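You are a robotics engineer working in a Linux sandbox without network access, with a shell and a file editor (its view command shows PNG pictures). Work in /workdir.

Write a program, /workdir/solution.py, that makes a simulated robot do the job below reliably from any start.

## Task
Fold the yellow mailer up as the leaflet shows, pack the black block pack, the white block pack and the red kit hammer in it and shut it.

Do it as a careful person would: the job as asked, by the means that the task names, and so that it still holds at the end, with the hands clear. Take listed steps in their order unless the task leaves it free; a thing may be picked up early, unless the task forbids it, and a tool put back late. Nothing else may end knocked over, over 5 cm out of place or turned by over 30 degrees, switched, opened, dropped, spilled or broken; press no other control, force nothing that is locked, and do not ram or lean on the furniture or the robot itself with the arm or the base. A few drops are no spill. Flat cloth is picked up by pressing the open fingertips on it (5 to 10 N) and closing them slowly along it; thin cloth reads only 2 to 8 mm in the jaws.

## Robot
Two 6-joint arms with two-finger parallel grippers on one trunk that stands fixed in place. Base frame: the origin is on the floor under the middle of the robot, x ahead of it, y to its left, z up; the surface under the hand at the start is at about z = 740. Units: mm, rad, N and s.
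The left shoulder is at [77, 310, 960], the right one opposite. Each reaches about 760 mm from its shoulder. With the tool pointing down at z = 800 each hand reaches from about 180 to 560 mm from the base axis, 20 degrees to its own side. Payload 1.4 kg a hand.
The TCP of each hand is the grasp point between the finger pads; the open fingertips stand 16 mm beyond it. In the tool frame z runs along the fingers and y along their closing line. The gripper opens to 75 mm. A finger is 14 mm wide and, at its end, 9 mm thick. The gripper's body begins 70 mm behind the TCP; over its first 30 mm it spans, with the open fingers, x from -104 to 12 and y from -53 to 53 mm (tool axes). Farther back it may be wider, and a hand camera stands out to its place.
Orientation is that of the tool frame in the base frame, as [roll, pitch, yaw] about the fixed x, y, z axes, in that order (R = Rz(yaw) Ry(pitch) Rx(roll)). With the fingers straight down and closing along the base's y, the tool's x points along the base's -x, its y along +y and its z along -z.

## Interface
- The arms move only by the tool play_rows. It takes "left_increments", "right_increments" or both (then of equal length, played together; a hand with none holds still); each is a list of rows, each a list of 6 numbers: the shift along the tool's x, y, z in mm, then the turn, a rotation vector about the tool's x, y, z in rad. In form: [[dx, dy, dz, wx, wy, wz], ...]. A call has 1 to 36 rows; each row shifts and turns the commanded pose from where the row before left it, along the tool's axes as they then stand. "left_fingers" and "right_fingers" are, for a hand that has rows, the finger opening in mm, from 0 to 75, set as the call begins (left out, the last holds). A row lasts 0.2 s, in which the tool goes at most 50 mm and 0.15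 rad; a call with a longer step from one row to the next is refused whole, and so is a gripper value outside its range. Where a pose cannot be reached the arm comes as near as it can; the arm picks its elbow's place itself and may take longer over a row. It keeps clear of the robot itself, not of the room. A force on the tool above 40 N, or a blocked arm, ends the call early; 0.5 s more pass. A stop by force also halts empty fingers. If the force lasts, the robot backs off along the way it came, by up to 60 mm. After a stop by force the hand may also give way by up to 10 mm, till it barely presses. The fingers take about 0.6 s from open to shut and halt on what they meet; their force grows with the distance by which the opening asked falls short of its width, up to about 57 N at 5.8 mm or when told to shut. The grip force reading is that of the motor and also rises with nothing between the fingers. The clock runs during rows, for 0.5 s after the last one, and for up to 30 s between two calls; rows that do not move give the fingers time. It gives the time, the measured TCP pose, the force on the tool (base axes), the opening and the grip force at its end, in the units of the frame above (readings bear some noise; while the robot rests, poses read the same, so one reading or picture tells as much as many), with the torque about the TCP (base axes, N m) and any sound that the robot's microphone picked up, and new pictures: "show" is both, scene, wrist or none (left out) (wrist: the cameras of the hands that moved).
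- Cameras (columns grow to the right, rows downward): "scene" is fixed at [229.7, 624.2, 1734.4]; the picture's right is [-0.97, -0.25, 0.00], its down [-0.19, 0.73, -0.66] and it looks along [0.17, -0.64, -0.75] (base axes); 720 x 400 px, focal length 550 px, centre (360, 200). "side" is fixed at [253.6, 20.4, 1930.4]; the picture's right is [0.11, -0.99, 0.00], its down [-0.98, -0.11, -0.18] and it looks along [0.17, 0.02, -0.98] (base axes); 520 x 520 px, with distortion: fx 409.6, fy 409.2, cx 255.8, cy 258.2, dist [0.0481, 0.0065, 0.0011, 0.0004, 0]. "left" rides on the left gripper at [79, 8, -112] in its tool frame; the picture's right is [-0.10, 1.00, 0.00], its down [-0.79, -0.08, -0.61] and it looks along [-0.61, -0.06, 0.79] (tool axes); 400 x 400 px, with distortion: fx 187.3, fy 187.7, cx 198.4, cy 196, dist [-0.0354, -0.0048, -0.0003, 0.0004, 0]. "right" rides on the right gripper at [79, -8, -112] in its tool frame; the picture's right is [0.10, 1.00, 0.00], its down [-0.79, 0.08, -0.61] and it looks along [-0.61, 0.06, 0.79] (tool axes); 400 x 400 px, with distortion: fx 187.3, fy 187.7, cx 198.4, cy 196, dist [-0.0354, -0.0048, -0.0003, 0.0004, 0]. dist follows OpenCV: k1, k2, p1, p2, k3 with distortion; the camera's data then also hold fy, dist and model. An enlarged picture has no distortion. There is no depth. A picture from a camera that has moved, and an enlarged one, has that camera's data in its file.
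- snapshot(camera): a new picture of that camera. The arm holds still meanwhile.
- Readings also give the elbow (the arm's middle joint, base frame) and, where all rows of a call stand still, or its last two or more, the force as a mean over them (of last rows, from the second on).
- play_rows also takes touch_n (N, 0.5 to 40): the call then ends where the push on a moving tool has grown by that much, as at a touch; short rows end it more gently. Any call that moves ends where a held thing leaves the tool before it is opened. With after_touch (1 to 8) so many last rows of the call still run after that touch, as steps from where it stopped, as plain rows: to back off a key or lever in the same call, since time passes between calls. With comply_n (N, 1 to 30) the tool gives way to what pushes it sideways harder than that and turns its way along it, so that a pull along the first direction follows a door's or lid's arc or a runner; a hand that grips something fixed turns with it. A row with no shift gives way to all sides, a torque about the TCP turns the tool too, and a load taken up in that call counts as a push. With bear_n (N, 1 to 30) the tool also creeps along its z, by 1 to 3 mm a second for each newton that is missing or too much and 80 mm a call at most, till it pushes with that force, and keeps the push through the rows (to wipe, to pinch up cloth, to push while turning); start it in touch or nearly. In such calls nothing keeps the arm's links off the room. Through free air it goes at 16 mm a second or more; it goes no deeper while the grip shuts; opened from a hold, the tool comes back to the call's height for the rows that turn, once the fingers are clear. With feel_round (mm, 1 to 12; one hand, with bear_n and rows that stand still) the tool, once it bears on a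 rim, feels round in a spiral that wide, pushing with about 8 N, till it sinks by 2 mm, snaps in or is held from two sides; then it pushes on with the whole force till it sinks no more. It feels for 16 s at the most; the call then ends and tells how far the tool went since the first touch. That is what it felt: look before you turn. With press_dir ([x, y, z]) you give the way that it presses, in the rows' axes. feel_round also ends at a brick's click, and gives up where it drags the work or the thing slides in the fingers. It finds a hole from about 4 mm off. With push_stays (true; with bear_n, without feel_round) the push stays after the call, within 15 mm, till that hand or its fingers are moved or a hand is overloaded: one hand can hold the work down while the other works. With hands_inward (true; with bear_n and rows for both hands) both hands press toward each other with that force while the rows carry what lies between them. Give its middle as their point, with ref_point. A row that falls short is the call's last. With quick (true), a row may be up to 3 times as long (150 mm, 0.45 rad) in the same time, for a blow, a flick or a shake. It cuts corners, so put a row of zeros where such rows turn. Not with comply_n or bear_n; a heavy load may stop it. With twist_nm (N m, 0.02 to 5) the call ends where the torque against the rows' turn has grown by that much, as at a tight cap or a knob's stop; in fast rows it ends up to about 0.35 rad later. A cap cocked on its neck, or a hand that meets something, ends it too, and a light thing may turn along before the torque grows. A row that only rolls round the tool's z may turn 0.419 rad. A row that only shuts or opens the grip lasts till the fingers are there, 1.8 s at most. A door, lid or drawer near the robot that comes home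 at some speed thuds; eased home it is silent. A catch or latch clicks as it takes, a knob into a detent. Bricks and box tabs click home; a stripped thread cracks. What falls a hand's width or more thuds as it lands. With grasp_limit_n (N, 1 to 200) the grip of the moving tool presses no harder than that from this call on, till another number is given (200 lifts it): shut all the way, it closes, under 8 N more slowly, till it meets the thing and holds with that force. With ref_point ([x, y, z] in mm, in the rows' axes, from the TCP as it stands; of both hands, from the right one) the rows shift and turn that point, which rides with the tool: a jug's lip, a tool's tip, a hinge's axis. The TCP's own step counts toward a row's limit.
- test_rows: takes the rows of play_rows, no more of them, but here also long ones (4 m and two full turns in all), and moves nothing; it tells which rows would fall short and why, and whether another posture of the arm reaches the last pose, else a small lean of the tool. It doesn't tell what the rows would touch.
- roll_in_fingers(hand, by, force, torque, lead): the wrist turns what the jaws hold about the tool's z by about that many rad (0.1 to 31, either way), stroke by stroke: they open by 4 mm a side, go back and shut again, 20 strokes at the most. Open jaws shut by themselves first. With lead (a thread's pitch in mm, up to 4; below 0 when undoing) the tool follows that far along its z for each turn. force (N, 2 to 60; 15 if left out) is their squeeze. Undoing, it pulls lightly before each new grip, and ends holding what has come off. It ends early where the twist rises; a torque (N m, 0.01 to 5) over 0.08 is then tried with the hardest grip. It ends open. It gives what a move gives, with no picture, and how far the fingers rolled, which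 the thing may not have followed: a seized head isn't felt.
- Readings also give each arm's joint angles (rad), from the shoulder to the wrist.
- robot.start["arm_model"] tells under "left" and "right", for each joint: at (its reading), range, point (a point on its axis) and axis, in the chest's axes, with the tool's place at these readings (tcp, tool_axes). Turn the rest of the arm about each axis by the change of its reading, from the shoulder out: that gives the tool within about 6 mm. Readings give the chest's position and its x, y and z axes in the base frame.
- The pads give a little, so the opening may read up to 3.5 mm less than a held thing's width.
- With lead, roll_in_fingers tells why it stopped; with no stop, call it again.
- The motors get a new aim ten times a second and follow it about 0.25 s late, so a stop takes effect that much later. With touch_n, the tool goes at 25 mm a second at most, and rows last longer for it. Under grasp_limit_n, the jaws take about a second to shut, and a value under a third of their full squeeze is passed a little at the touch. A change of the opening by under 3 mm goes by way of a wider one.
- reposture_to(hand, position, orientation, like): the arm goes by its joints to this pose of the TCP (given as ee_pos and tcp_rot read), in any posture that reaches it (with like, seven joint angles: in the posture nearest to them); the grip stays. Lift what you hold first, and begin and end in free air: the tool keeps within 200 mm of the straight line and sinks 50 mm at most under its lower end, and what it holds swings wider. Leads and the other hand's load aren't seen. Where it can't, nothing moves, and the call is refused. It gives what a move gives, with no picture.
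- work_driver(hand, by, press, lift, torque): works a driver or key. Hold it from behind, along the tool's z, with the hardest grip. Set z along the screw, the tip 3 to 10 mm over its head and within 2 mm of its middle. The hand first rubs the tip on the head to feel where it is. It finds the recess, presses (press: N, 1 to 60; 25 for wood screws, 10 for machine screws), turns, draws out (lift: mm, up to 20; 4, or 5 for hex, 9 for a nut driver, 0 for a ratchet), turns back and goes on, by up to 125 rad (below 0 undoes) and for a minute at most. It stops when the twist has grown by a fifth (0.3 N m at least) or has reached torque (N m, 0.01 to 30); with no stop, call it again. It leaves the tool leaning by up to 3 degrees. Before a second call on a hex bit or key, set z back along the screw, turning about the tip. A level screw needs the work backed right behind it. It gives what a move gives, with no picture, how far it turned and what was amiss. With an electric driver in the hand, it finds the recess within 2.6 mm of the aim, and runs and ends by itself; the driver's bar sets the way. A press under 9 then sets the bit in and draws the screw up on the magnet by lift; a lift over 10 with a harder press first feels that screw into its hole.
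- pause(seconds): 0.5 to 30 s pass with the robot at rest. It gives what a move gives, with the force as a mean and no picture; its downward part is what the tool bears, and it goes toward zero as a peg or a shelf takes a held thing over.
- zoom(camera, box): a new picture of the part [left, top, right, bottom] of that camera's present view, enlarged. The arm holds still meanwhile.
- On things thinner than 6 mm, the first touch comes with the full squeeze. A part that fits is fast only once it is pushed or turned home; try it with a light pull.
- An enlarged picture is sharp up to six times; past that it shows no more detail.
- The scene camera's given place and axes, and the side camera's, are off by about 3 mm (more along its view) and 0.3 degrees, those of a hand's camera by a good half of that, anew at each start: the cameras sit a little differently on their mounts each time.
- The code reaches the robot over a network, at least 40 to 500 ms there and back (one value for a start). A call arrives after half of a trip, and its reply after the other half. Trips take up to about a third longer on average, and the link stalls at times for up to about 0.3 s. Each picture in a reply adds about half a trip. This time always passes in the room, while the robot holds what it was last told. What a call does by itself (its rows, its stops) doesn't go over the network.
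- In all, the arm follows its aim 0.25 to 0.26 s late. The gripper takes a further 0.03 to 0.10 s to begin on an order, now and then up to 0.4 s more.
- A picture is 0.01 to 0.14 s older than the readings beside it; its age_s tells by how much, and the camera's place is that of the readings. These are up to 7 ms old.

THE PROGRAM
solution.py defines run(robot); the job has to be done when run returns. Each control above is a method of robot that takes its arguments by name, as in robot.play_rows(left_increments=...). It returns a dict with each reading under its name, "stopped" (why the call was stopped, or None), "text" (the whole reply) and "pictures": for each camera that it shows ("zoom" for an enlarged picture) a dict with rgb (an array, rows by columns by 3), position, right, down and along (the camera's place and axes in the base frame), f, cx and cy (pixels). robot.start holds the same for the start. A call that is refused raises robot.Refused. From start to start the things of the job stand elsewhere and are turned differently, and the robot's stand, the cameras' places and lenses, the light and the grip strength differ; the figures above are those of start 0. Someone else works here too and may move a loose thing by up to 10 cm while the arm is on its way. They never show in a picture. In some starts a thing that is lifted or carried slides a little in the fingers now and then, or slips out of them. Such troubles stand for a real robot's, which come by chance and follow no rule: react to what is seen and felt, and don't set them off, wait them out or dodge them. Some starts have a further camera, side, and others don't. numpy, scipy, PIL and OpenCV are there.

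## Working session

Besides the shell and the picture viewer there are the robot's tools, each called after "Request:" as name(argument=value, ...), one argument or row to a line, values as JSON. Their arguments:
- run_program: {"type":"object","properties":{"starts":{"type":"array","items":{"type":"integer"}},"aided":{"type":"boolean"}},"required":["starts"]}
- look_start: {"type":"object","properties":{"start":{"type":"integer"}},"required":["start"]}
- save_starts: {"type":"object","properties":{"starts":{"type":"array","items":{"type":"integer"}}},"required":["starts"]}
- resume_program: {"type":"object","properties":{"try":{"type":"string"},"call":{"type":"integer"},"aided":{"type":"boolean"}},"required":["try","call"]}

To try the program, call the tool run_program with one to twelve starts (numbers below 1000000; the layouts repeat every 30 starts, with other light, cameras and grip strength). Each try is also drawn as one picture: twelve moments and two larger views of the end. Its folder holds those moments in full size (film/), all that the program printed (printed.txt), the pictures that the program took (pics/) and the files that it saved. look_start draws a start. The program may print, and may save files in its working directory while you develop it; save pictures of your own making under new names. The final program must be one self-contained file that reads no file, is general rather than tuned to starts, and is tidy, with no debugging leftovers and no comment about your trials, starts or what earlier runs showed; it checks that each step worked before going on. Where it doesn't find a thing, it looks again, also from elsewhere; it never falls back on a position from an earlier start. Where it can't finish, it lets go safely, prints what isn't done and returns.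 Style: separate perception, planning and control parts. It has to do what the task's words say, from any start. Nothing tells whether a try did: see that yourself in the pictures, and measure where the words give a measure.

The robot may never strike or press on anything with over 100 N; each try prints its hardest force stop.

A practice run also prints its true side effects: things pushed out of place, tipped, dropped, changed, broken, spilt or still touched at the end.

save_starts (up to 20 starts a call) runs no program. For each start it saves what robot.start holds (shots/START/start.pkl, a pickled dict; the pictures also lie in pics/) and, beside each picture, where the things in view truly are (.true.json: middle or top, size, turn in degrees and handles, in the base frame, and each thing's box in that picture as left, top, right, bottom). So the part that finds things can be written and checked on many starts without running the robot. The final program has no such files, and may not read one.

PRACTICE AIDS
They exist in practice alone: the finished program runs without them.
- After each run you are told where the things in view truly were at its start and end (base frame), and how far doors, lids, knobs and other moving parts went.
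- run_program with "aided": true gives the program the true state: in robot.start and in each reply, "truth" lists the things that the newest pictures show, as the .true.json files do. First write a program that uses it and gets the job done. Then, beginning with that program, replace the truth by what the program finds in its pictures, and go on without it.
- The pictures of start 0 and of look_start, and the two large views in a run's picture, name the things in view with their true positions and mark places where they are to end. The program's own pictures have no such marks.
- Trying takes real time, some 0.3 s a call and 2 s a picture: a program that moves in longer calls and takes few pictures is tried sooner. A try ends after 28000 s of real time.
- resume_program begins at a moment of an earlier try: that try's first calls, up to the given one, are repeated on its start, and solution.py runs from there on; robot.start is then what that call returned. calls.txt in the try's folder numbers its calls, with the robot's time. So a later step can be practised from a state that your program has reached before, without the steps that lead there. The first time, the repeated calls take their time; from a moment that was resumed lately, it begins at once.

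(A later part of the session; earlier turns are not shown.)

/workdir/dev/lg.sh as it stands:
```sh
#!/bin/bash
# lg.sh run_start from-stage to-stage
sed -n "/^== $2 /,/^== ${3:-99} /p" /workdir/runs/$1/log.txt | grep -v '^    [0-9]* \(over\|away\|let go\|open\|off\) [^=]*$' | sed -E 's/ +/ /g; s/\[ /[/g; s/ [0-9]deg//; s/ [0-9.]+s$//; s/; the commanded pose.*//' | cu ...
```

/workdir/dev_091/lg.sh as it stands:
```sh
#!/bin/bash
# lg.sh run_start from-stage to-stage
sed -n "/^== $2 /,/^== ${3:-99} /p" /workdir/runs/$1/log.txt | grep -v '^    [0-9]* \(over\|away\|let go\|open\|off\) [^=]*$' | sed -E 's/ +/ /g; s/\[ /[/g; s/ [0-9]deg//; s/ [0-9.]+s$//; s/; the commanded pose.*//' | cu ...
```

```bash
cd /workdir/dev; cat p8_job.py
```

```text
# ---------------------------------------------------------------- the job

class Unfinished(Exception):
    """A part of the job that could not be done."""


class Job(Bench):
    """The leaflet's steps, then the packing, then the lid. Each step is measured, and tried again if it falls short."""

    def __init__(self, robot):
        super().__init__(robot)
        self.post, self.trim = None, dict.fromkeys(CREASES, 0.0)

    def stages(self):
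        return {
            "finding the mailer": self.survey,
            "bringing the blank into reach": self.fetch_blank,
            "folding up the front wall": self.fold_front_wall,
            "folding up the back wall": self.fold_back_wall,
            **{f"folding the {side} ears in": partial(self.fold_ears, side) for side in ("right", "left")},
            **{f"rolling the {side} wall into its slots": partial(self.fold_flap, side) for side in ("left", "right")},
            **{"packing the " + name: partial(self.pack, name) for name in ITEMS},
            "folding the lid's wings and tuck": self.fold_lid,
            "shutting the lid": self.shut,
        }

    def achieve(self, done, action, hand, tries=6):
        """Act until the goal is met; `hand` looks at the outcome each time."""
        for _ in range(tries):
            if done():
                return
            try:
                action()
                self.look(hand)
            except Trouble as trouble:
                self.recover(trouble, hand)
        if not done():
            raise Unfinished(f"{tries} tries fell short")

    def recover(self, trouble, hand):
        print("Trouble:", trouble)
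        self.withdraw()
        try:
            self.look(hand, 3)
        except Trouble:
            self.park(hand)
            self.look(OTHER[hand], 3)

    def fold(self, name, least, action, hand):
        self.achieve(lambda: self.angles[name] >= least, action, hand)

    def rooms_at(self, place, work, carrier=None):
        """The room left to the card on its way to a place, and to the hands in their work there."""
        grip = self.stance(carrier).pose if carrier else None
        margins = [margin for hand, angles, steps in work
                   for margin in self.room(hand).changed(place=place, arm=NO_BALLS, angles=angles).margins(steps)]
        return [room for room, *_ in margins] + [self.room(carrier or "right").sliding(place, grip, self.carrying_tilt)]

    def best_place(self, seeds, work, carrier=None, strides=(16, 16, 4)):
        """A place near one of the seeds where the card stands free and there is room for the hands' work."""
        def score(*values):
            astray = np.linalg.norm((np.array(seeds) - values) * (1, 0.5, 5), axis=1).min()
            return min(soft_least(self.rooms_at(table_place(*values), work, carrier)), 4) - 0.04 * astray

        return table_place(*search(score, seeds, strides, 4, rounds=3)[0])

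    def survey(self):
        """Find the blank, learn the arms' errors from pictures of it, and map what else is on the table."""
        views = list(self.first_views)
        for hand, stations in (("right", (15, -30)), ("left", (15, 45))):
            for swing in stations:
                self.arms.glide(hand, [station(hand, swing, 320, 1030, 18)])
                views.append(self.arms.snapshot(hand))
            self.arms.glide(hand, [PARK[hand]])
        self.sight.find_blank(views, 240, 60)
        over_board = views[-2:]
        self.clutter = Clutter(views, self.place)
        for hand in ("right", "left"):
            for pose in varied_views(self.room(hand), self.mounts[hand], 13):
                with suppress(Trouble):
                    views.append(self.picture_from(hand, pose))
                    self.sight.learn(views[-1])
            self.park(hand)
        self.sight.anchor()
        for view in views:
            self.sight.aim_camera(view)
        self.clutter = Clutter(views, self.place)
        for name, item in ITEMS.items():
            self.lying[name] = max((item.find(view, BOARD, (470, 200), 230) for view in over_board), key=lambda found: found[1])[0]

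    def lift_flap(self, name, make, seeds, strides):
        """Span a flap. The opening tells if the fingers stand too far in or out, and the next try makes up for it."""
        steps = self.plan(self.room("right"), make, seeds, strides)
        self.sight.place = self.place @ frame(origin=self.trim[name] * crease_frames({})[name][:3, 0])
        self.perform("right", steps[:3])
        short = PANELS[name].length - 7 - self.arms.width("right")
        self.trim[name] += 3 if short > 18 else -0.6 * short
        if short > 18:
            raise Trouble(f"the fingers have missed the edge of the {name}")
        self.perform("right", steps[3:], approach=False)

    def span_ear(self, angles, side=-15):
        return span(dict(angles, **{BACK_EAR: 0}), BACK_EAR, -35, side, 1, 62)

    def stand_ear(self, angles, side=-15):
        return stand_up(angles, BACK_EAR, -28, side, 1, 0.5, 20)

    def wall_work(self):
        """The main steps of folding both walls, for judging a place."""
        flat = dict(self.angles, **{BACK_EAR: 45, "back": min(self.angles["back"], 38)})
        lifted, stood, raised = (dict(flat, front=angle) for angle in (16, 48, 84))
        return [("right", flat, span(dict(flat, front=0), "front", 30, -15, -1, 42)[1:4]),
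                ("right", lifted, stand_up(lifted, "front", 30, 15, 1, 3)),
                ("left", stood, raise_front_wall(stood, -50, 35, -1)[1:-1]),
                ("left", raised, raise_back_wall(raised, 22)[1:-2])]

    def fetch_blank(self):
        """Bring the blank to where the left hand can swing both walls: by a fingertip first, then by an ear."""
        def ear_work():
            raised = dict(self.angles, **{BACK_EAR: 26})
            return [("right", self.angles, self.span_ear(self.angles)), ("right", raised, self.stand_ear(raised))]

        def lift_ear():
            if min(self.rooms_at(self.place, ear_work())[:-1]) < 4:
                yaw = heading(self.place)
                target = self.best_place([(*self.place[:2, 3], yaw), (335, -255, yaw)], ear_work(), strides=(16, 16, 0))
                shift = apply(inverse(self.place), target[:3, 3])
                self.attempt("right", lambda tilt: drag(shift, self.place[:3, :3].T @ rot_y(-tilt) @ DOWN), [(0,)], (5,))
                self.sight.place = target
                self.look("right")
            self.lift_flap(BACK_EAR, partial(self.span_ear, self.angles), [(-15,)], (6,))

        def carry_by_ear():
            self.attempt("right", partial(self.stand_ear, self.angles), [(-15,)], (8,))
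            target = self.best_place(WALL_PLACES, self.wall_work(), "right")
            if min(self.rooms_at(target, self.wall_work(), "right")) < 0:
                ready = dict(self.angles, **{BACK_EAR: 48})
                target = self.best_place([(340, -250, 16), (325, -230, 10)], [("left", ready, lift_back_wall(ready, 20))], "right")
            self.carry("right", target)
            self.release("right")
            self.expect({BACK_EAR: 49})
            self.park("right")

        def carry_by_wall():
            self.attempt("left", partial(lift_back_wall, self.angles), [(20,)], (6,), 6)
            self.carry("left", self.best_place(WALL_PLACES, self.wall_work(), "left"))
            self.release("left")
            self.expect({"back": 36, BACK_EAR: 39})

        def in_reach():
            return min(self.rooms_at(self.place, self.wall_work())[:-1]) > -4

        self.fold(BACK_EAR, 14, lift_ear, "right")
        self.fold(BACK_EAR, 36, carry_by_ear, "left")
        self.achieve(in_reach, carry_by_wall, "left")

    def fold_front_wall(self):
        def lift():
            self.park("left")
            self.lift_flap("front", lambda along, side: span(dict(self.angles, front=0), "front", along, side, -1, 42, 5), [(45, -15)], (5, 6))
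            self.expect({"front": 18})

        def stand():
            self.park("left")
            self.attempt("right", lambda along, side: stand_up(self.angles, "front", along, side, 1, 3), [(45, 15)], (5, 6))
            self.release("right")
            self.expect({"front": 49})
            self.park("right")

        def swing_over():
            self.attempt("left", lambda along, side: raise_front_wall(self.angles, along, side, -1), [(-50, 35)], (6, 5), 6)
            self.release("left")
            self.expect({"front": 86, "left front ear": -13, "right front ear": -13})

        self.fold("front", 9, lift, "right")
        self.fold("front", 36, stand, "left")
        self.fold("front", 72, swing_over, "left")

    def fold_back_wall(self):
        def swing_over():
            angles = self.angles
            steps = self.plan(self.room("left").changed(arm=NO_BALLS), partial(raise_back_wall, angles), [(22,)], (2,), -2)
            *there, further, ease, home = steps
            right = self.room("right").changed(arm=swept("left", self.place, there))
            pin = self.plan(right, lambda u, v, *lean: staying(press_on(angles, (u, v, CARD), leaning(*lean), 50, 9), there),
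                            [(0, -215, -138, 20, 0)], (10, 10, 16, 8, 20))
            self.perform("right", pin[:-1])
            self.perform("left", there)
            self.lift_off("right")
            folded = self.angles
            over, touch, lean, off = self.plan(self.room("right"), lambda *lean: lean_on_wall(folded, leaning(*lean)),
                                               [(-110, 20, roll) for roll in (0, 90, -90, 180)], (16, 8, 20), 6)
            self.perform("right", [over, touch])
            self.play(right=lean, left=further)
            self.play(right=off, left=ease)
            self.expect({"lid": 0})
            self.park("right")
            self.perform("left", [home], approach=False)
            self.release("left")
            self.expect({"back": 89, "lid": 0, "right back ear": -22})
            self.worked.update(("left wing", "right wing"))

        self.fold("back", 77, swing_over, "left")

    def take_to(self, holder, seed, work, to):
        """Have a hand hold the box at a place near the seed that suits the other hand's work."""
        if self.holder != holder or self.post != seed:
            self.hold(holder, to)
            self.move_box(self.best_place([seed], work(), holder))
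            self.post = seed
            self.look(OTHER[holder])

    def hold_for(self, side):
        """Have the other hand hold the box while this side is worked on, at a place that suits the next flap to roll."""
        flap = "right" if self.sight.locked else "left"

        def work():
            ready = dict(self.angles, **{f"{flap} {end} ear": 85 for end in ("front", "back")})
            held = hold_front_wall(ready, OTHER[flap], 88)[-1].ways[-1].pose
            return [(flap, ready, roll_wall(ready, flap, 0, 24, -8)),
                    (OTHER[flap], ready, [Step("tip", [Way(held), Way(tipping(flap) @ held)], None, 3, touch=("front",))])]

        self.take_to(OTHER[side], FLAP_PLACES[flap], work, 88 if flap == "left" else 91)

    def fold_ears(self, side):
        s = SIGN[side]

        def push(name):
            def steps(a, b, c, d, e, f):
                return push_round(self.angles, name, (s * a, b, s * c), (s * d, e, s * f), most)

            self.hold_for(side)
            most = 146 if "back" in name or self.angles[name] > 50 else 138
            self.attempt(side, steps, *EAR_PUSHES[PANELS[name].parent], 6)
            self.expect({name: 84, "back": self.angles["back"] - 6 * ("back" in name)})

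        for name in (f"{side} front ear", f"{side} back ear"):
            self.fold(name, 76, partial(push, name), side)

    def fold_flap(self, side):
        """Roll one side's flap over its ears, and press the tabs home."""
        s = SIGN[side]
        flap = [f"{side} {part}" for part in ("outer", "top", "inner")]
        self.arms.heard = ""

        def right_wall(least):
            if self.angles["back"] < least:
                self.attempt(side, lambda a, b, c: right_back_wall(self.angles, side, leaning(s * a, b, s * c)),
                             [(90, 43, 70), (98, 80, 80)], (16, 8, 20), 3)
                self.expect({"back": 86})

        def roll():
            self.hold_for(side)
            self.fold_ears(side)
            right_wall(86)
            if self.angles[flap[0]] > 32 and self.angles[flap[1]] + self.angles[flap[2]] > 35:
                self.attempt(side, lambda tilt: roll_again(self.angles, side, tilt, -8), [(24,)], (4,), 3)
            else:
                steps = self.plan(self.room(side), partial(roll_wall, self.angles, side), [(0, 24, -8)], (0, 4, 0), 3)
                with self.tilted(tipping(side)):
                    self.perform(side, steps[:2])
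                self.perform(side, steps[2:], approach=False)
            listen()

        def latch():
            self.hold_for(side)
            right_wall(87)
            for move in (latch_wall, press_rim):
                if not listen():
                    self.attempt(side, lambda tilt: move(self.angles, side, tilt, -10), [(26,)], (4,), 3)
            listen()

        def listen():
            if self.arms.heard.count("click") >= 2:
                locked = {f"{side} front ear": 90, f"{side} back ear": 90, **dict(zip(flap, (90, 84, 96)))}
                self.expect(locked)
                self.sight.locked = self.sight.locked | set(locked)
            return flap[0] in self.sight.locked

        def rolled():
            return self.angles[flap[0]] > 75 and sum(self.angles[name] for name in flap) > 240

        self.achieve(listen, lambda: latch() if rolled() else roll(), side)

    def pack(self, name):
        """Pick an item up with the left hand and lay it in the box."""
        item = ITEMS[name]

        def slot(flip, item=item):
            return item.slot @ frame(rot_z(180 * flip))

        def laying(pitch, flip, item=item):
            return put_down(item, slot(flip, item) @ grip_on(item, pitch, flip))

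        def make_way():
            if self.holder:
                work = [("left", self.angles, laying(30, 0, other)) for other in ITEMS.values()]
                clear = min(-90, *(pose[1, 3] - 220 for pose in self.lying.values()))
                self.move_box(self.best_place([(380, clear, -18)], work, self.holder, (12, 4, 4)))
                self.park(self.holder)
                self.park("right")
                self.look("left")

        def fetch():
            pose = self.spot(name)
            local = inverse(self.place) @ pose
            others = [item_balls(ITEMS[other], self.lying[other]) for other in ITEMS if other != name]
            room = self.room("left").changed(things=np.vstack(others))
            (pitch, flip, lean), margin = search(lambda *grip: room.score(pick_up(item, local, *grip) + laying(*grip[:2])),
                                                 [(pitch, flip, 0) for pitch in (18, 31) for flip in (0, 1)], (3, 0, 2), 5)
            steps = pick_up(item, local, pitch, flip, lean)
            if min(room.reach(self.place @ step.ways[0].pose) for step in steps) < 4:
                way_round = np.sign(pose[:2, 1] @ ((60, 300) - pose[:2, 3]))
                self.perform("left", self.plan(room, lambda *lean: pull_nearer(item, local, way_round, *lean, 40), [(34, 180)], (4, 15), 5))
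                return None
            self.perform("left", self.plan(room, lambda: steps + laying(pitch, flip), [()], ())[:1])
            again, fit = item.find(self.arms.snapshot("left"), BOARD, pose[:2, 3], 40)
            if fit < 0.6 * item.sure or abs((inverse(pose) @ again)[1, 3]) > 7 or abs(sin(heading(again) - heading(pose))) > 0.2:
                return None
            self.perform("left", steps[1:], approach=False)
            return pitch, flip

        def lay(pitch, flip):
            grip = grip_on(item, pitch, flip)
            over = self.place @ laying(pitch, flip)[0].ways[0].pose
            self.go("left", over, cargo=item_balls(item, inverse(grip)))
            self.perform("left", laying(pitch, flip), approach=False)

        def transfer():
            make_way()
            grip = fetch()
            if grip:
                lay(*grip)
                self.lying[name] = self.place @ slot(grip[1])

        def packed():
            if np.linalg.norm((self.lying[name] - self.place)[:2, 3]) > 100:
                return False
            level = TABLE + item.slot[2, 3]
            pose, fit = item.find(self.view_over((*self.place[:2, 3], level)), level, self.place[:2, 3], 80)
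            return fit > 0.7 * item.sure and (abs(apply(inverse(self.place) @ pose, item.outline)[:, :2]) < (68, 102)).all()

        self.achieve(packed, transfer, "left")

    def fold_lid(self):
        def wing_steps(angles, side, lean=70, pitch=0):
            return fold_wing(angles, side, lean, pitch, 65)

        def hold(side):
            self.take_to(OTHER[side], (400, -90, 0), lambda: [(side, self.angles, wing_steps(self.angles, side, 64))], 91)

        def wing(side):
            hold(side)
            self.attempt(side, partial(wing_steps, self.angles, side), [(70, 0), (59, 2)], (8, 10), 3)

        def tuck():
            hold("left")
            self.attempt("left", lambda side: crease_tuck(self.angles, 70, side, 1), [(-32,)], (6,), 4)

        self.fold("right wing", 88, partial(wing, "right"), "right")
        self.fold("tuck", 60, tuck, "left")
        self.fold("left wing", 88, partial(wing, "left"), "left")

    def shut(self):
        def lead_in():
            if self.holder:
                self.move_box(table_place(395, -95, 0))
                self.park(self.holder)
                self.look("left")
            angles = dict(self.angles, back=90.5)
            left = self.plan(self.room("left").changed(arm=NO_BALLS), lambda *lean: push_tuck(angles, lean[:3], lean[3:], 0),
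                             [(104, 43, -110, 160, 30, -80)], (16, 8, 20) * 2, 5)
            right = self.plan(self.room("right").changed(arm=swept("left", self.place, left[2:])),
                              lambda *lean: steady_lid(angles, leaning(*lean), 0), [(-82, 47, -80), (-74, 37, 0)], (16, 8, 20), 6)
            self.perform("left", left[:1])
            self.steer("left", lambda state: -UP, (-0.5, 3), left=left[1])
            self.perform("right", right[:2])
            extra = 0
            for index in (2, 3):
                extra = self.steer("right", lambda state: crease_frames(state)["lid"][:3, 2], (-2, 4), extra, left=left[index], right=right[index])
            self.play(left=left[4], right=right[4])
            self.play(right=right[5])
            self.lift_off("right")
            self.park("right")

        def press():
            self.attempt("left", lambda *lean: press_lid(self.angles, leaning(*lean), 0), [(130, 25, 90), (130, 25, -90)], (16, 8, 20), 6)

        def tuck_is_in():
            return self.angles["lid"] > 58 and self.angles["lid"] + self.angles["tuck"] > 158

        self.achieve(lambda: self.angles["lid"] >= 86, lambda: press() if tuck_is_in() else lead_in(), "left", tries=9)


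FLAP_PLACES = {"left": (400, -255, -10), "right": (400, -150, -10)}
WALL_PLACES = [(410, -260, 28), (410, -290, 28), (405, -235, 28)]
EAR_PUSHES = {
    "front": ([(110, 20, 15, 74, 30, 0), (116, 46, 240, 74, 45, 180), (100, 30, 180, 90, 45, 180), (100, 5, 0, 74, 30, 0)], (16, 8, 20) * 2),
    "back": ([(108, 58, 110, 118, 68, 90), (106, 36, 92, 118, 66, 88), (88, 24, 68, 118, 70, 90)], (16, 8, 20, 12, 8, 4)),
}
```

```bash
cd /workdir/dev; cat p7_bench.py p6_arms.py p9_run.py
```

```text
# ---------------------------------------------------------------- control: two hands at one mailer

OTHER = {"left": "right", "right": "left"}
PARK = {"left": frame(rot_y(-10) @ DOWN, (330, 360, 980)), "right": frame(rot_y(-10) @ DOWN, (330, -500, 980))}
TABLE_POINTS = np.array([(x, y) for x in (350, 530) for y in (-260, -80, 100, 280, 420)])


class Bench:
    """Joins what is seen, planned and done: it keeps the picture of the mailer true while the hands work on it."""

    def __init__(self, robot):
        self.sight = Sight()
        self.arms = Arms(robot, self.sight.errors)
        self.first_views = [self.arms.view(*entry) for entry in robot.start["pictures"].items()]
        self.mounts = {view.hand: view.mount for view in self.first_views}
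        self.fixed_cameras = [name for name in robot.start["pictures"] if name not in HANDS]
        self.clutter, self.holder, self.worked, self.lying = None, None, set(), {}

    @property
    def place(self):
        return self.sight.place

    @property
    def angles(self):
        return self.sight.angles

    def expect(self, angles):
        """Note the angles that creases should have by now; those that change will be measured with more care."""
        self.worked.update(name for name, angle in angles.items() if abs(angle - self.angles[name]) > 4)
        self.sight.angles = {**self.angles, **angles}

    def room(self, hand):
        return Room(self.sight.errors[hand], self.place, self.angles, self.clutter, self.arms.balls(OTHER[hand]))

    def go(self, hand, pose, opening=None, cargo=NO_BALLS):
        if gap(self.arms.aim(hand), pose) < (1, 1) and opening is None:
            return
        width = self.arms.width(hand)
        stations = self.room(hand).route(self.arms.aim(hand), pose, width, width if opening is None else opening, cargo)
        if stations is None:
            raise Trouble(f"the {hand} hand finds no free way")
        self.arms.glide(hand, stations, opening)

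    def park(self, hand):
        if self.holder == hand:
            self.release(hand)
        self.go(hand, PARK[hand])

    def plan(self, room, make, seeds, strides, enough=8):
        """The steps that `make` gives for the values, near some seeds, that leave room enough."""
        steps = make(*search(lambda *values: room.score(make(*values)), seeds, strides, enough)[0])
        least, what, step = min(room.margins(steps))
        if least < -4:
            raise Trouble(f"the {room.hand} hand has no room for '{step}' because of {what}")
        return steps

    def play(self, **steps):
        for way in (way for step in steps.values() for way in step.ways if way.angles):
            self.expect(way.angles)
        self.arms.play(self.place, **steps)

    def perform(self, hand, steps, approach=True):
        if approach:
            self.go(hand, self.place @ steps[0].ways[0].pose, steps[0].fingers)
        for step in steps:
            self.play(**{hand: step})

    def attempt(self, hand, make, seeds, strides, enough=8):
        self.perform(hand, self.plan(self.room(hand), make, seeds, strides, enough))

    def steer(self, lead, direction, limits, extra=0.0, **steps):
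        """Play steps in short stretches, and let one hand push harder along a direction for as long as it lags."""
        for first in [*range(0, len(steps[lead].ways), 3), -1]:
            parts = {hand: Step(step.name, step.ways[first:][:3]) for hand, step in steps.items()}
            along = direction(parts[lead].ways[-1].angles)
            parts[lead].ways = [Way(way.pose, way.load + wrench(extra * along, way.pose[:3, 3]), way.angles)
                                for way in parts[lead].ways]
            self.play(**parts)
            extra = np.clip(extra + 0.8 * self.arms.shortfall(lead, self.place[:3, :3] @ along), *limits)
        return extra

    def stance(self, hand):
        """Where a hand is told to be and what it puts on, in the mailer's frame."""
        return Way(inverse(self.place) @ self.arms.aim(hand), move_wrench(inverse(self.place), self.arms.load[hand]))

    def hold(self, hand, to):
        """Hold the box down by its front wall, with that wall at this angle."""
        if self.holder != hand:
            self.park(OTHER[hand])
            self.attempt(hand, partial(hold_front_wall, self.angles, hand, to), [(32,)], (3,), 5)
            self.holder, pose = hand, self.stance(hand).pose
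            self.play(**{hand: Step("press", [Way(pose, pressing(5, pose[:3, 3]))], holds=ON_CARD)})

    def carry(self, hand, target):
        """Slide the mailer to another place by the panel that a hand holds."""
        stance, grip = self.stance(hand), inverse(self.place) @ self.arms.tip(hand)
        moves = [blend(np.eye(4), inverse(self.place) @ target, share) for share in np.linspace(0, 1, 8)]
        shift = (moves[-1] @ stance.pose - stance.pose)[:3, 3]
        pull = (1.2 - 0.3 * stance.load[2]) * shift / max(np.linalg.norm(shift), 15)
        ways = [Way(move @ stance.pose, move_wrench(move, stance.load)) for move in moves]
        ways = [Way(way.pose, way.load + wrench(pull, way.pose[:3, 3])) for way in ways[1:]] + ways[-1:]
        try:
            self.play(**{hand: Step("carry", ways, holds=(0.5, 12))})
        finally:
            self.sight.place = on_table(self.arms.tip(hand) @ inverse(grip))

    @contextmanager
    def tilted(self, tilt):
        """While this lasts, the holding hand keeps the box tilted so, and does not press it down."""
        level = self.stance(self.holder)
        self.play(**{self.holder: Step("tip", [Way(level.pose), Way(tilt @ level.pose)], pace=6, holds=ON_CARD)})
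        yield
        self.play(**{self.holder: Step("level", [Way(level.pose), level], pace=6, holds=ON_CARD)})

    @property
    def carrying_tilt(self):
        """While the held box has its left flap out, that flap has to pass over what lies beside it."""
        return tipping("left", 9 if self.holder and not self.sight.locked else 0)

    def move_box(self, target):
        if max(gap(self.place, target) / np.array([6, 2])) > 1:
            with self.tilted(self.carrying_tilt):
                self.carry(self.holder, target)

    def release(self, hand, opening=50):
        self.holder = None
        self.perform(hand, let_go(self.stance(hand), opening), approach=False)

    def lift_off(self, hand):
        pose = self.stance(hand).pose
        self.play(**{hand: Step("off", [Way(shifted(pose, z * UP)) for z in (0, 12, 60)])})

    def withdraw(self):
        """After trouble: stop pushing, let go, and take both hands away from the mailer."""
        self.expect({name: max(self.sight.measured[name], set_angle(self.angles[name])) for name in self.worked})
        for hand in sorted(HANDS, key=lambda hand: hand == self.holder):
            if self.room(hand).clearance(solve_joints(hand, self.arms.aim(hand)[None])[0], self.arms.width(hand)) < 12:
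                with suppress(Trouble):
                    width = self.arms.width(hand)
                    self.arms.follow({hand: [Way(self.arms.tip(hand))]}, least=3,
                                     **{hand + "_fingers": min(75.0, width + 25 * (width > 0.5))})
                    self.arms.follow({hand: [Way(pose) for pose in self.room(hand).way_out(self.arms.aim(hand), self.arms.width(hand))]})
            with suppress(Trouble):
                self.go(hand, PARK[hand])
        self.holder = None

    def picture_from(self, hand, pose):
        self.go(hand, pose, 75)
        return self.arms.snapshot(hand)

    def view_over(self, point):
        """A picture from the left hand that looks down on a point."""
        pose = overhead_view(self.room("left"), self.mounts["left"], self.arms.aim("left"), np.array(point))
        if pose is None:
            raise Trouble("the left hand cannot look there")
        return self.picture_from("left", pose)

    def spot(self, name):
        """Find an item: where it lay last, or else anywhere on the table."""
        item, last = ITEMS[name], self.lying[name][:2, 3]
        for middle in [last, *sorted(TABLE_POINTS, key=lambda point: np.linalg.norm(point - last))]:
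            with suppress(Trouble):
                pose, fit = item.find(self.view_over((*middle, BOARD)), BOARD, middle, 130)
                if fit > 0.7 * item.sure and np.linalg.norm(pose[:2, 3] - middle) > 40:
                    pose, fit = item.find(self.view_over(pose[:3, 3]), BOARD, pose[:2, 3], 40)
                if fit > item.sure:
                    self.lying[name] = pose
                    return pose
        raise Trouble(f"the {name} is not to be found")

    def look(self, hand, count=2):
        """Measure the mailer's place and creases with a hand's camera; look for it farther off if it is not where expected."""
        for shift in (0, 60, 150):
            if shift:
                views = views + [self.arms.snapshot(camera) for camera in self.fixed_cameras]
                self.sight.place = locate(views, self.place, self.angles, shift, shift / 3)
            expected = self.sight.loosened(self.worked)
            poses = telling_views(self.room(hand), self.mounts[hand], self.arms.aim(hand), expected.mailer_variance(), count)
            views = [self.picture_from(hand, pose) for pose in poses]
            if views and self.sight.measure(views, self.worked):
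                self.worked = set()
                return
        raise Trouble("the mailer cannot be made out")


# ---------------------------------------------------------------- control

class Trouble(Exception):
    """A step did not go as planned."""


class Slipped(Trouble):
    """The robot stopped because something went out from between the fingers."""


class Arms:
    """Moves the fingertips along true poses in the base frame, allowing for the arms' errors and softness."""

    def __init__(self, robot, errors):
        self.robot, self.reply, self.errors, self.heard = robot, robot.start, errors, ""
        self.command = {hand: read_tip(self.reply, hand) for hand in HANDS}
        self.load = {hand: NO_LOAD for hand in HANDS}
        self.adrift = set()

    def call(self, control, **arguments):
        try:
            reply = getattr(self.robot, control)(**arguments)
        except self.robot.Refused as refusal:
            raise Trouble(str(refusal)) from refusal
        if "time" in reply:
            self.reply = reply
            self.heard += "".join(line for line in reply["text"].splitlines() if line.startswith("heard"))
        return reply

    def joints(self, hand):
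        return read_joints(self.reply, hand)

    def tip(self, hand):
        return self.errors[hand].true_tip(self.joints(hand))

    def width(self, hand):
        return self.reply[hand + "_width"]

    def balls(self, hand):
        return arm_balls(hand, self.joints(hand) + self.errors[hand].zeros, self.width(hand))

    def view(self, camera, picture):
        """A picture that was taken just now, made ready for measuring."""
        arms = np.vstack([arm_balls(hand, self.joints(hand), self.width(hand)) if hand == camera else self.balls(hand)
                          for hand in HANDS])
        if camera not in HANDS:
            return View(picture, arms)
        view = View(picture, arms, camera, self.joints(camera), read_tip(self.reply, camera))
        view.camera = self.errors[camera].true_camera(view.joints, view.mount)
        return view

    def snapshot(self, camera):
        return self.view(camera, self.call("snapshot", camera=camera)["pictures"][camera])

    def aim(self, hand):
        """The true pose that the hand is told to hold, less the lead that makes its load."""
        joints = solve_joints(hand, self.command[hand])[0]
        bend = np.zeros(6)
        for _ in range(3):
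            bend = joint_bends(hand, joints - bend + self.errors[hand].zeros, self.load[hand])
        return self.errors[hand].true_tip(joints - bend)

    def shortfall(self, hand, direction):
        """The further force along a direction that would bring the fingertips level with their aim."""
        return direction @ (self.aim(hand) - self.tip(hand))[:3, 3] / (direction @ compliance(hand, self.joints(hand)) @ direction)

    def follow(self, paths, pace=10, least=1, **options):
        """Play ways, given in the base frame, for one hand or for both in step; raises Trouble where the robot stops."""
        last, poses = [Way(self.aim(hand), self.load[hand]) for hand in paths], {hand: [] for hand in paths}
        for ways in zip(*paths.values()):
            strides = np.max([(*gap(a.pose, b.pose), np.linalg.norm(b.load[:3] - a.load[:3])) for a, b in zip(last, ways)], 0)
            count = int(np.ceil(max(*strides / (pace, 6.5, 2), 0.1)))
            for hand, a, b in zip(paths, last, ways):
                for share in np.arange(1, count + 1) / count:
                    joints = self.errors[hand].motor_joints(blend(a.pose, b.pose, share), a.load + share * (b.load - a.load))
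                    poses[hand].append(forward(hand, joints))
                self.load[hand] = b.load
            last = ways
        self.send({hand: rows + rows[-1:] * (least - len(rows)) for hand, rows in poses.items()}, **options)

    def send(self, poses, **options):
        count = max(map(len, poses.values()))
        for first in range(0, count, 36):
            increments, ends = {}, {}
            for hand, row_poses in poses.items():
                chain = [self.command[hand], *row_poses[first:first + 36]]
                changes = [TIP @ inverse(a) @ b @ inverse(TIP) for a, b in zip(chain, chain[1:])]
                increments[hand + "_increments"] = [[float(x) for x in (*change[:3, 3], *rotvec(change))] for change in changes]
                ends[hand] = chain[-1]
            reply = self.call("play_rows", **increments, **options)
            self.command.update(ends)
            if "out of reach" in reply["text"]:
                self.adrift.update(poses)
            if reply["stopped"]:
                self.adrift.update(HANDS)
                for hand in HANDS:
                    self.command[hand], self.load[hand] = read_tip(reply, hand), NO_LOAD
                raise (Slipped if "left the tool" in reply["stopped"] else Trouble)(reply["stopped"])

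    def realign(self, hand):
        """In free air: where the robot's commanded pose may have parted from the one kept here, make them one again."""
        distance, angle = gap(self.command[hand], read_tip(self.reply, hand))
        if hand in self.adrift or distance > 9 or angle > 3:
            if distance > 25:
                self.command[hand] = read_tip(self.reply, hand)
            pose = self.command[hand] @ inverse(TIP)
            self.call("reposture_to", hand=hand, position=pose[:3, 3].tolist(), like=list(self.reply[hand + "_joint angles"]),
                      orientation=Rotation.from_matrix(pose[:3, :3]).as_euler("xyz").tolist())
            self.adrift.discard(hand)

    def play(self, place, **steps):
        """Carry out a step, planned in the frame `place`, for one hand or one for each, and check how it ends."""
        options, paths = {}, {}
        for hand, step in steps.items():
            paths[hand] = [Way(place @ way.pose, move_wrench(place, way.load)) for way in step.ways]
            if step.fingers is not None:
                options[hand + "_fingers"] = float(step.fingers)
            if step.grip:
                options["grasp_limit_n"] = step.grip
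        timing = min(step.pace for step in steps.values()), max(step.rows for step in steps.values())
        ends = {hand: paths[hand][-1:] if hand in paths else [Way(self.aim(hand), self.load[hand])] for hand in HANDS}
        try:
            self.follow(paths, *timing, **options)
        except Slipped:
            if any(step.holds for step in steps.values()):
                raise
            self.follow(ends, *timing, **options)
        for hand, step in steps.items():
            if step.holds and not step.holds[0] < self.width(hand) < step.holds[1]:
                raise Trouble(f"the {hand} fingers do not hold what they should")
            if gap(self.aim(hand), self.tip(hand))[0] > step.slack:
                raise Trouble(f"the {hand} hand is held back")
            if step.hold:
                self.call("pause", seconds=step.hold)

    def glide(self, hand, stations, opening=None):
        """Go through free air by the joints, past stations given as true poses."""
        joints, poses = solve_joints(hand, self.command[hand])[0], []
        for station in stations:
            target = self.errors[hand].motor_joints(station, NO_LOAD)
            fine = [forward(hand, q) for q in np.linspace(joints, target, 9)]
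            strides = np.array([gap(a, b) for a, b in zip(fine, fine[1:])]).max(0) * 8
            count = int(np.ceil(max(strides[0] / 35, strides[1] / 7.5, 0.1)))
            poses += [forward(hand, q) for q in np.linspace(joints, target, count + 1)[1:]]
            joints = target
        self.load[hand] = NO_LOAD
        self.send({hand: poses}, **({} if opening is None else {hand + "_fingers": float(opening)}))
        self.realign(hand)


def run(robot):
    job = Job(robot)
    stages = job.stages()
    try:
        for name, stage in list(stages.items()):
            stage()
            del stages[name]
    except (Trouble, Unfinished) as reason:
        print(f"Stopped: {reason}. Not done: {', '.join(stages)}.")
    job.withdraw()
```

```bash
cd /workdir/dev; sed -n 280,312p p5_moves.py; ./lg.sh 092_start0 11 13 | head -120
```

```text
    there, home = (swing("tuck", part, reach, along, side, camera, [load(state, rest) for state in part], ("lid",))
                   for part, rest in ((over, {}), (back, {"tuck": kept, "lid": -6})))
    there.hold = SETTING
    return (seize(angles, "tuck", to, depth, along, side, camera, least=60) + [there, home]
            + let_go(home.ways[-1], 40, depth + 15, ("tuck",)))


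def fold_wing(angles, side, lean, pitch, along, most=126, reach=44, opening=66):
    """Push a wing of the lid round with one finger, then squeeze it flat against the lid, so that it stays upright.

    The lid gives way at first, and must be back up when the wing nears the rim."""
    s, name = SIDES[side], f"{side} wing"
    rest, lid = angles.get(name, 0), angles.get("lid", 0)
    touch = (name, "lid")

    def way(angle, pushing=True):
        give = np.interp(angle - rest, (0, 15, 45, 80, 105), (6, 24, 20, 4, 0)) if pushing and rest < 30 else 0
        rotation = rot_y(-pitch * np.clip(1 - angle / 110, 0, 1)) @ rot_x(-s * lean) @ DOWN @ rot_z(90 * s)
        state = dict(angles, lid=lid + give, **{name: angle})
        moments = {name: crease_moment(name, angle, rest), "lid": 5 * give} if pushing else None
        way = push_way(state, name, reach, -s * along, rotation, moments, -np.sign(rotation[0, 1]) * (opening / 2 + 4), 4)
        way.angles = dict(state, lid=lid + give / 2)
        return way

    start = shifted(way(rest, False).pose, -19 * crease_frames(angles)[name][:3, 2])
    there = [way(a) for a in np.linspace(rest, most, 20)]
    beside = shifted(start, 26 * crease_frames(angles)[name][:3, 0])
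    end = there[-1].pose
    shut = shifted(end, (crease_frames(angles)["lid"][0, 3] - 3 - end[0, 3], 0, 0))
    free = shifted(end, (0, s * 45, 0))
    return [Step("over", [Way(backed(beside, 40), angles=angles), Way(backed(beside, 20)), Way(beside), Way(start)], opening),
            Step("push", there, opening, touch=touch),
            Step("squeeze", [Way(shut, angles=dict(angles, **{name: 175}))], 0, 6, grip=200, pace=6, touch=touch, rows=7),
== 11 folding the lid's wings and tuck call 514 t1363 cpu201
 plan l [32] 10 front@close | 10 front@swing
 517 down l [-68 57 50] err [-1 -1 2] w 35.7 
 518 close l [-68 58 49] err [-1 0 0] w 2.5 M(-1,2,0.9)
 519 swing l [-67 59 50] err [-1 1 1] w 2.5 
 520 press l [-64 59 48] err [1 1 -1] w 2.5 M(2,0,-0.1)
 place (392,-62,-8.0) slide 13 2 tuck@squeeze | 5 right wing@push
 521 tip l [-66 56 49] err [0 -2 0] w 2.5 
 522 carry l [-89 127 48] err [-1 -2 0] w 2.5 M(-15,80,8.9)
 523 level l [-66 58 47] err [0 0 -1] w 2.5 M(0,-2,-0.2)
527 t1390 look r (388,-62,-8.4) 0.84 d(-2,1,0.1)
 plan r [66. 0.] 4 lid@squeeze | 5 right wing@push
 530 push r [74 -78 136] err [1 -1 -3] w 66.1 L=-3 rw=130 M(3,-0,-0.1)
 531 squeeze r [71 -79 136] err [2 -2 -3] w 4.1 L=4 rw=172
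 532 open r [74 -78 139] err [1 -2 0] w 66.0 L=-1 rw=125
 533 away r [74 -151 151] err [1 -2 0] w 66.0 rw=92
537 t1420 look r (391,-60,-8.2) 0.78 d(-1,2,0.4) rw=92[92]
 plan r [32] 10 front@close | 10 front@swing
 543 down r [-64 -58 50] err [2 0 2] w 36.1 
 544 close r [-64 -58 50] err [1 0 1] w 2.6 
 545 swing r [-64 -58 50] err [2 0 1] w 2.6 
 546 press r [-64 -58 49] err [2 0 0] w 2.6 
 place (400,-90,0.0) slide 16 1 tuck@squeeze | 5 left wing@push
 547 tip r [-63 -57 50] err [2 1 1] w 2.6 
 548 carry r [-43 -94 51] err [1 1 2] w 2.6 M(17,-29,7.6)
 549 level r [-63 -58 49] err [3 0 1] w 2.6 M(4,-2,-0.5)
 MOVED 550 black block pack [367.0, -174.0, 751.0] [400.0, -125.0, 751.0]
 MOVED 550 white block pack [391.0, -106.0, 751.0] [402.0, -52.0, 751.0]
 MOVED 550 red kit hammer [381.0, -146.0, 768.0] [403.0, -94.0, 768.0]
553 t1453 look l (403,-95,-0.7) 0.74 d(-0,-3,-0.1)
 plan l [-32] 5 tuck@squeeze | 9 tuck@close
 556 down l [86 72 230] err [-2 2 2] w 60.4 
 557 close l [83 71 229] err [-5 1 0] w 11.2 B=86 T=14
 558 squeeze l [65 70 228] err [-3 0 2] w 2.7 L=5 T=23
 560 swing l [121 73 181] err [1 3 1] w 2.7 L=-27 T=119 M(4,2,-0.9)
 TEXT 561 the right forearm leant on something, up to 6 N
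 561 swing l [52 77 211] err [2 7 0] w 2.7 L=-2 T=77 M(-3,7,3.1)
 562 let go l [49 72 211] err [0 2 0] w 39.5 L=-6 T=71
567 t1499 look l (401,-91,1.9) 0.81 d(-0,-3,0.4) L=-5[-6] T=69
 plan l [70 0] 5 left wing@over | 6 left wing@push
 570 push l [81 75 138] err [-2 -1 -5] w 65.7 L=-10 lw=122
 TEXT 571 the right forearm leant on something, up to 8 N
 571 squeeze l [73 81 141] err [3 5 -2] w 4.9 L=4 T=62 lw=172 M(4,5,2.6)
 572 open l [83 77 145] err [0 1 2] w 66.1 L=-4 lw=122 M(5,3,0.6)
 573 away l [79 150 149] err [-4 1 -4] w 66.1 lw=94
577 t1523 look l (407,-90,1.8) 0.79 d(1,-1,0.4) T=63 lw=94[94]
== 12 shutting the lid call 577 t1523 cpu221
 578 tip r [-69 -55 50] err [7 0 1] w 2.4 M(0,1,-0.4)
 579 carry r [-82 -58 50] err [7 0 1] w 2.4 M(-10,-5,-3.4)
 580 level r [-68 -55 49] err [7 0 1] w 2.4 M(2,0,-1.3)
587 t1543 look l (399,-96,-1.0) 0.78 d(2,-0,0.6)
 plan l [104 43 -110 160 30 -80] 8 front@away | 9 tuck@fold
 plan r [-82 47 -80] 10 lid@sink | 11 lid@enter
 590 lower l [31 2 222] err [3 2 -3] w 0.3 L=4 T=76
 591 lower l [-3 3 203] err [3 3 -5] w 0.3 B=88 L=12 T=83
 592 lower l [-37 3 182] err [0 3 0] w 0.3 B=91 L=16 T=89
 593 lower l [-66 8 139] err [-6 8 -11] w 0.3 L=-0 T=71
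 594 lower l [-66 8 139] err [-6 8 -11] w 0.3 
 596 over r [56 -2 116] err [4 -2 -1] w 0.2 L=4 M(-11,0,-0.6)
 597 press r [47 -6 103] err [2 -6 -7] w 0.2 M(-21,0,-0.6)
 598 fold l [-56 10 134] err [3 10 -8] w 0.3 M(-30,0,-1.6)
 598 fold r [38 -5 100] err [-6 -5 -9] w 0.2 
 599 fold l [-45 9 129] err [13 9 -2] w 0.3 
 599 fold r [39 -3 104] err [-4 -3 -5] w 0.2 
 600 fold l [-34 8 127] err [22 8 5] w 0.3 M(-42,1,-3.6)
 600 fold r [26 -3 101] err [-15 -3 -7] w 0.2 
 601 fold l [-24 6 133] err [29 6 17] w 0.3 L=-1 T=74 M(-49,0,-3.6)
 601 fold r [20 -8 91] err [-20 -8 -16] w 0.2 
 602 fold l [-24 6 133] err [29 6 17] w 0.3 
 602 fold r [20 -8 91] err [-20 -8 -16] w 0.2 
 603 enter l [-25 3 122] err [34 3 25] w 0.3 L=-3 T=86 M(-55,-1,-2.6)
 603 enter r [15 -9 83] err [-20 -9 -19] w 0.2 
 604 enter l [-25 -1 111] err [38 -1 33] w 0.3 T=98 M(-58,-1,-1.6)
 604 enter r [11 -11 73] err [-19 -11 -23] w 0.2 
604 TROUBLE the left hand is held back
 MOVED 613 black block pack [400.0, -125.0, 751.0] [333.0, -130.0, 751.0]
 MOVED 613 white block pack [402.0, -52.0, 751.0] [338.0, -57.0, 751.0]
 MOVED 613 red kit hammer [403.0, -94.0, 768.0] [338.0, -98.0, 768.0]
618 t1601 look l (337,-98,-3.0) 0.79 d(-0,-2,0.5) B=92[91] L=-1[0] T=71[71]
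 plan l [168. 35. -190. 190. 26. -80.] 5 lid@enter | 6 the robot@away
 plan r [-94. 27. 0.] -15 the other arm@over | -15 the other arm@sink
618 TROUBLE the right hand has no room for 'over' because of the other arm
627 t1622 look l (337,-98,-2.8) 0.80 d(-0,-2,0.7)
 plan l [168. 35. -190. 186. 25. -82.] 4 lid@enter | 7 the robot@away
 plan r [-90. 32. 2.] -10 the other arm@over | -9 the other arm@sink
627 TROUBLE the right hand has no room for 'over' because of the other arm
636 t1643 look l (338,-98,-2.8) 0.79 d(1,-2,0.8)
 plan l [168. 35. -190. 184. 26. -85.] 5 lid@enter | 8 the robot@away
 plan r [-90. 31. 5.] -9 the other arm@over | -8 the other arm@sink
636 TROUBLE the right hand has no room for 'over' because of the other arm
645 t1667 look l (338,-99,-2.9) 0.79 d(1,-3,0.6) L=-3[0]
 plan l [168. 35. -190. 182. 27. -88.] 5 lid@enter | 7 the robot@away
 plan r [-94. 67. -160.] -6 the other arm@sink | -5 the other arm@enter
645 TROUBLE the right hand has no room for 'sink' because of the other arm
654 t1695 look l (338,-98,-2.9) 0.80 d(1,-2,0.7) L=-3[0]
 plan l [168. 35. -190. 184. 26. -85.] 5 lid@enter | 8 the robot@away
 plan r [-92. 63. -160.] -7 the other arm@sink | -7 the other arm@over
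654 TROUBLE the right hand has no room for 'sink' because of the other arm
663 t1722 look l (338,-99,-2.8) 0.79 d(1,-3,0.8) L=-3[0]
 plan l [168. 35. -190. 184. 26. -85.] 5 lid@enter | 8 the robot@away
 plan r [-90. 31. 5.] -9 the other arm@over | -8 the other arm@sink
663 TROUBLE the right hand has no room for 'over' because of the other arm
672 t1747 look l (339,-98,-2.8) 0.79 d(1,-2,0.7) L=-3[0]
 plan l [168. 35. -190. 182. 27. -88.] 5 lid@enter | 8 the robot@away
 plan r [-94. 67. -160.] -6 the other arm@sink | -5 the other arm@enter
672 TROUBLE the right hand has no room for 'sink' because of the other arm
681 t1775 look l (338,-99,-2.8) 0.80 d(1,-2,0.8)
 plan l [168. 35. -190. 184. 26. -85.] 5 lid@enter | 8 the robot@away
 plan r [-90. 31. 5.] -9 the other arm@over | -8 the other arm@sink
681 TROUBLE the right hand has no room for 'over' because of the other arm
690 t1802 look l (338,-99,-2.9) 0.80 d(1,-3,0.7)
FAILED Unfinished('9 tries fell short') 
```

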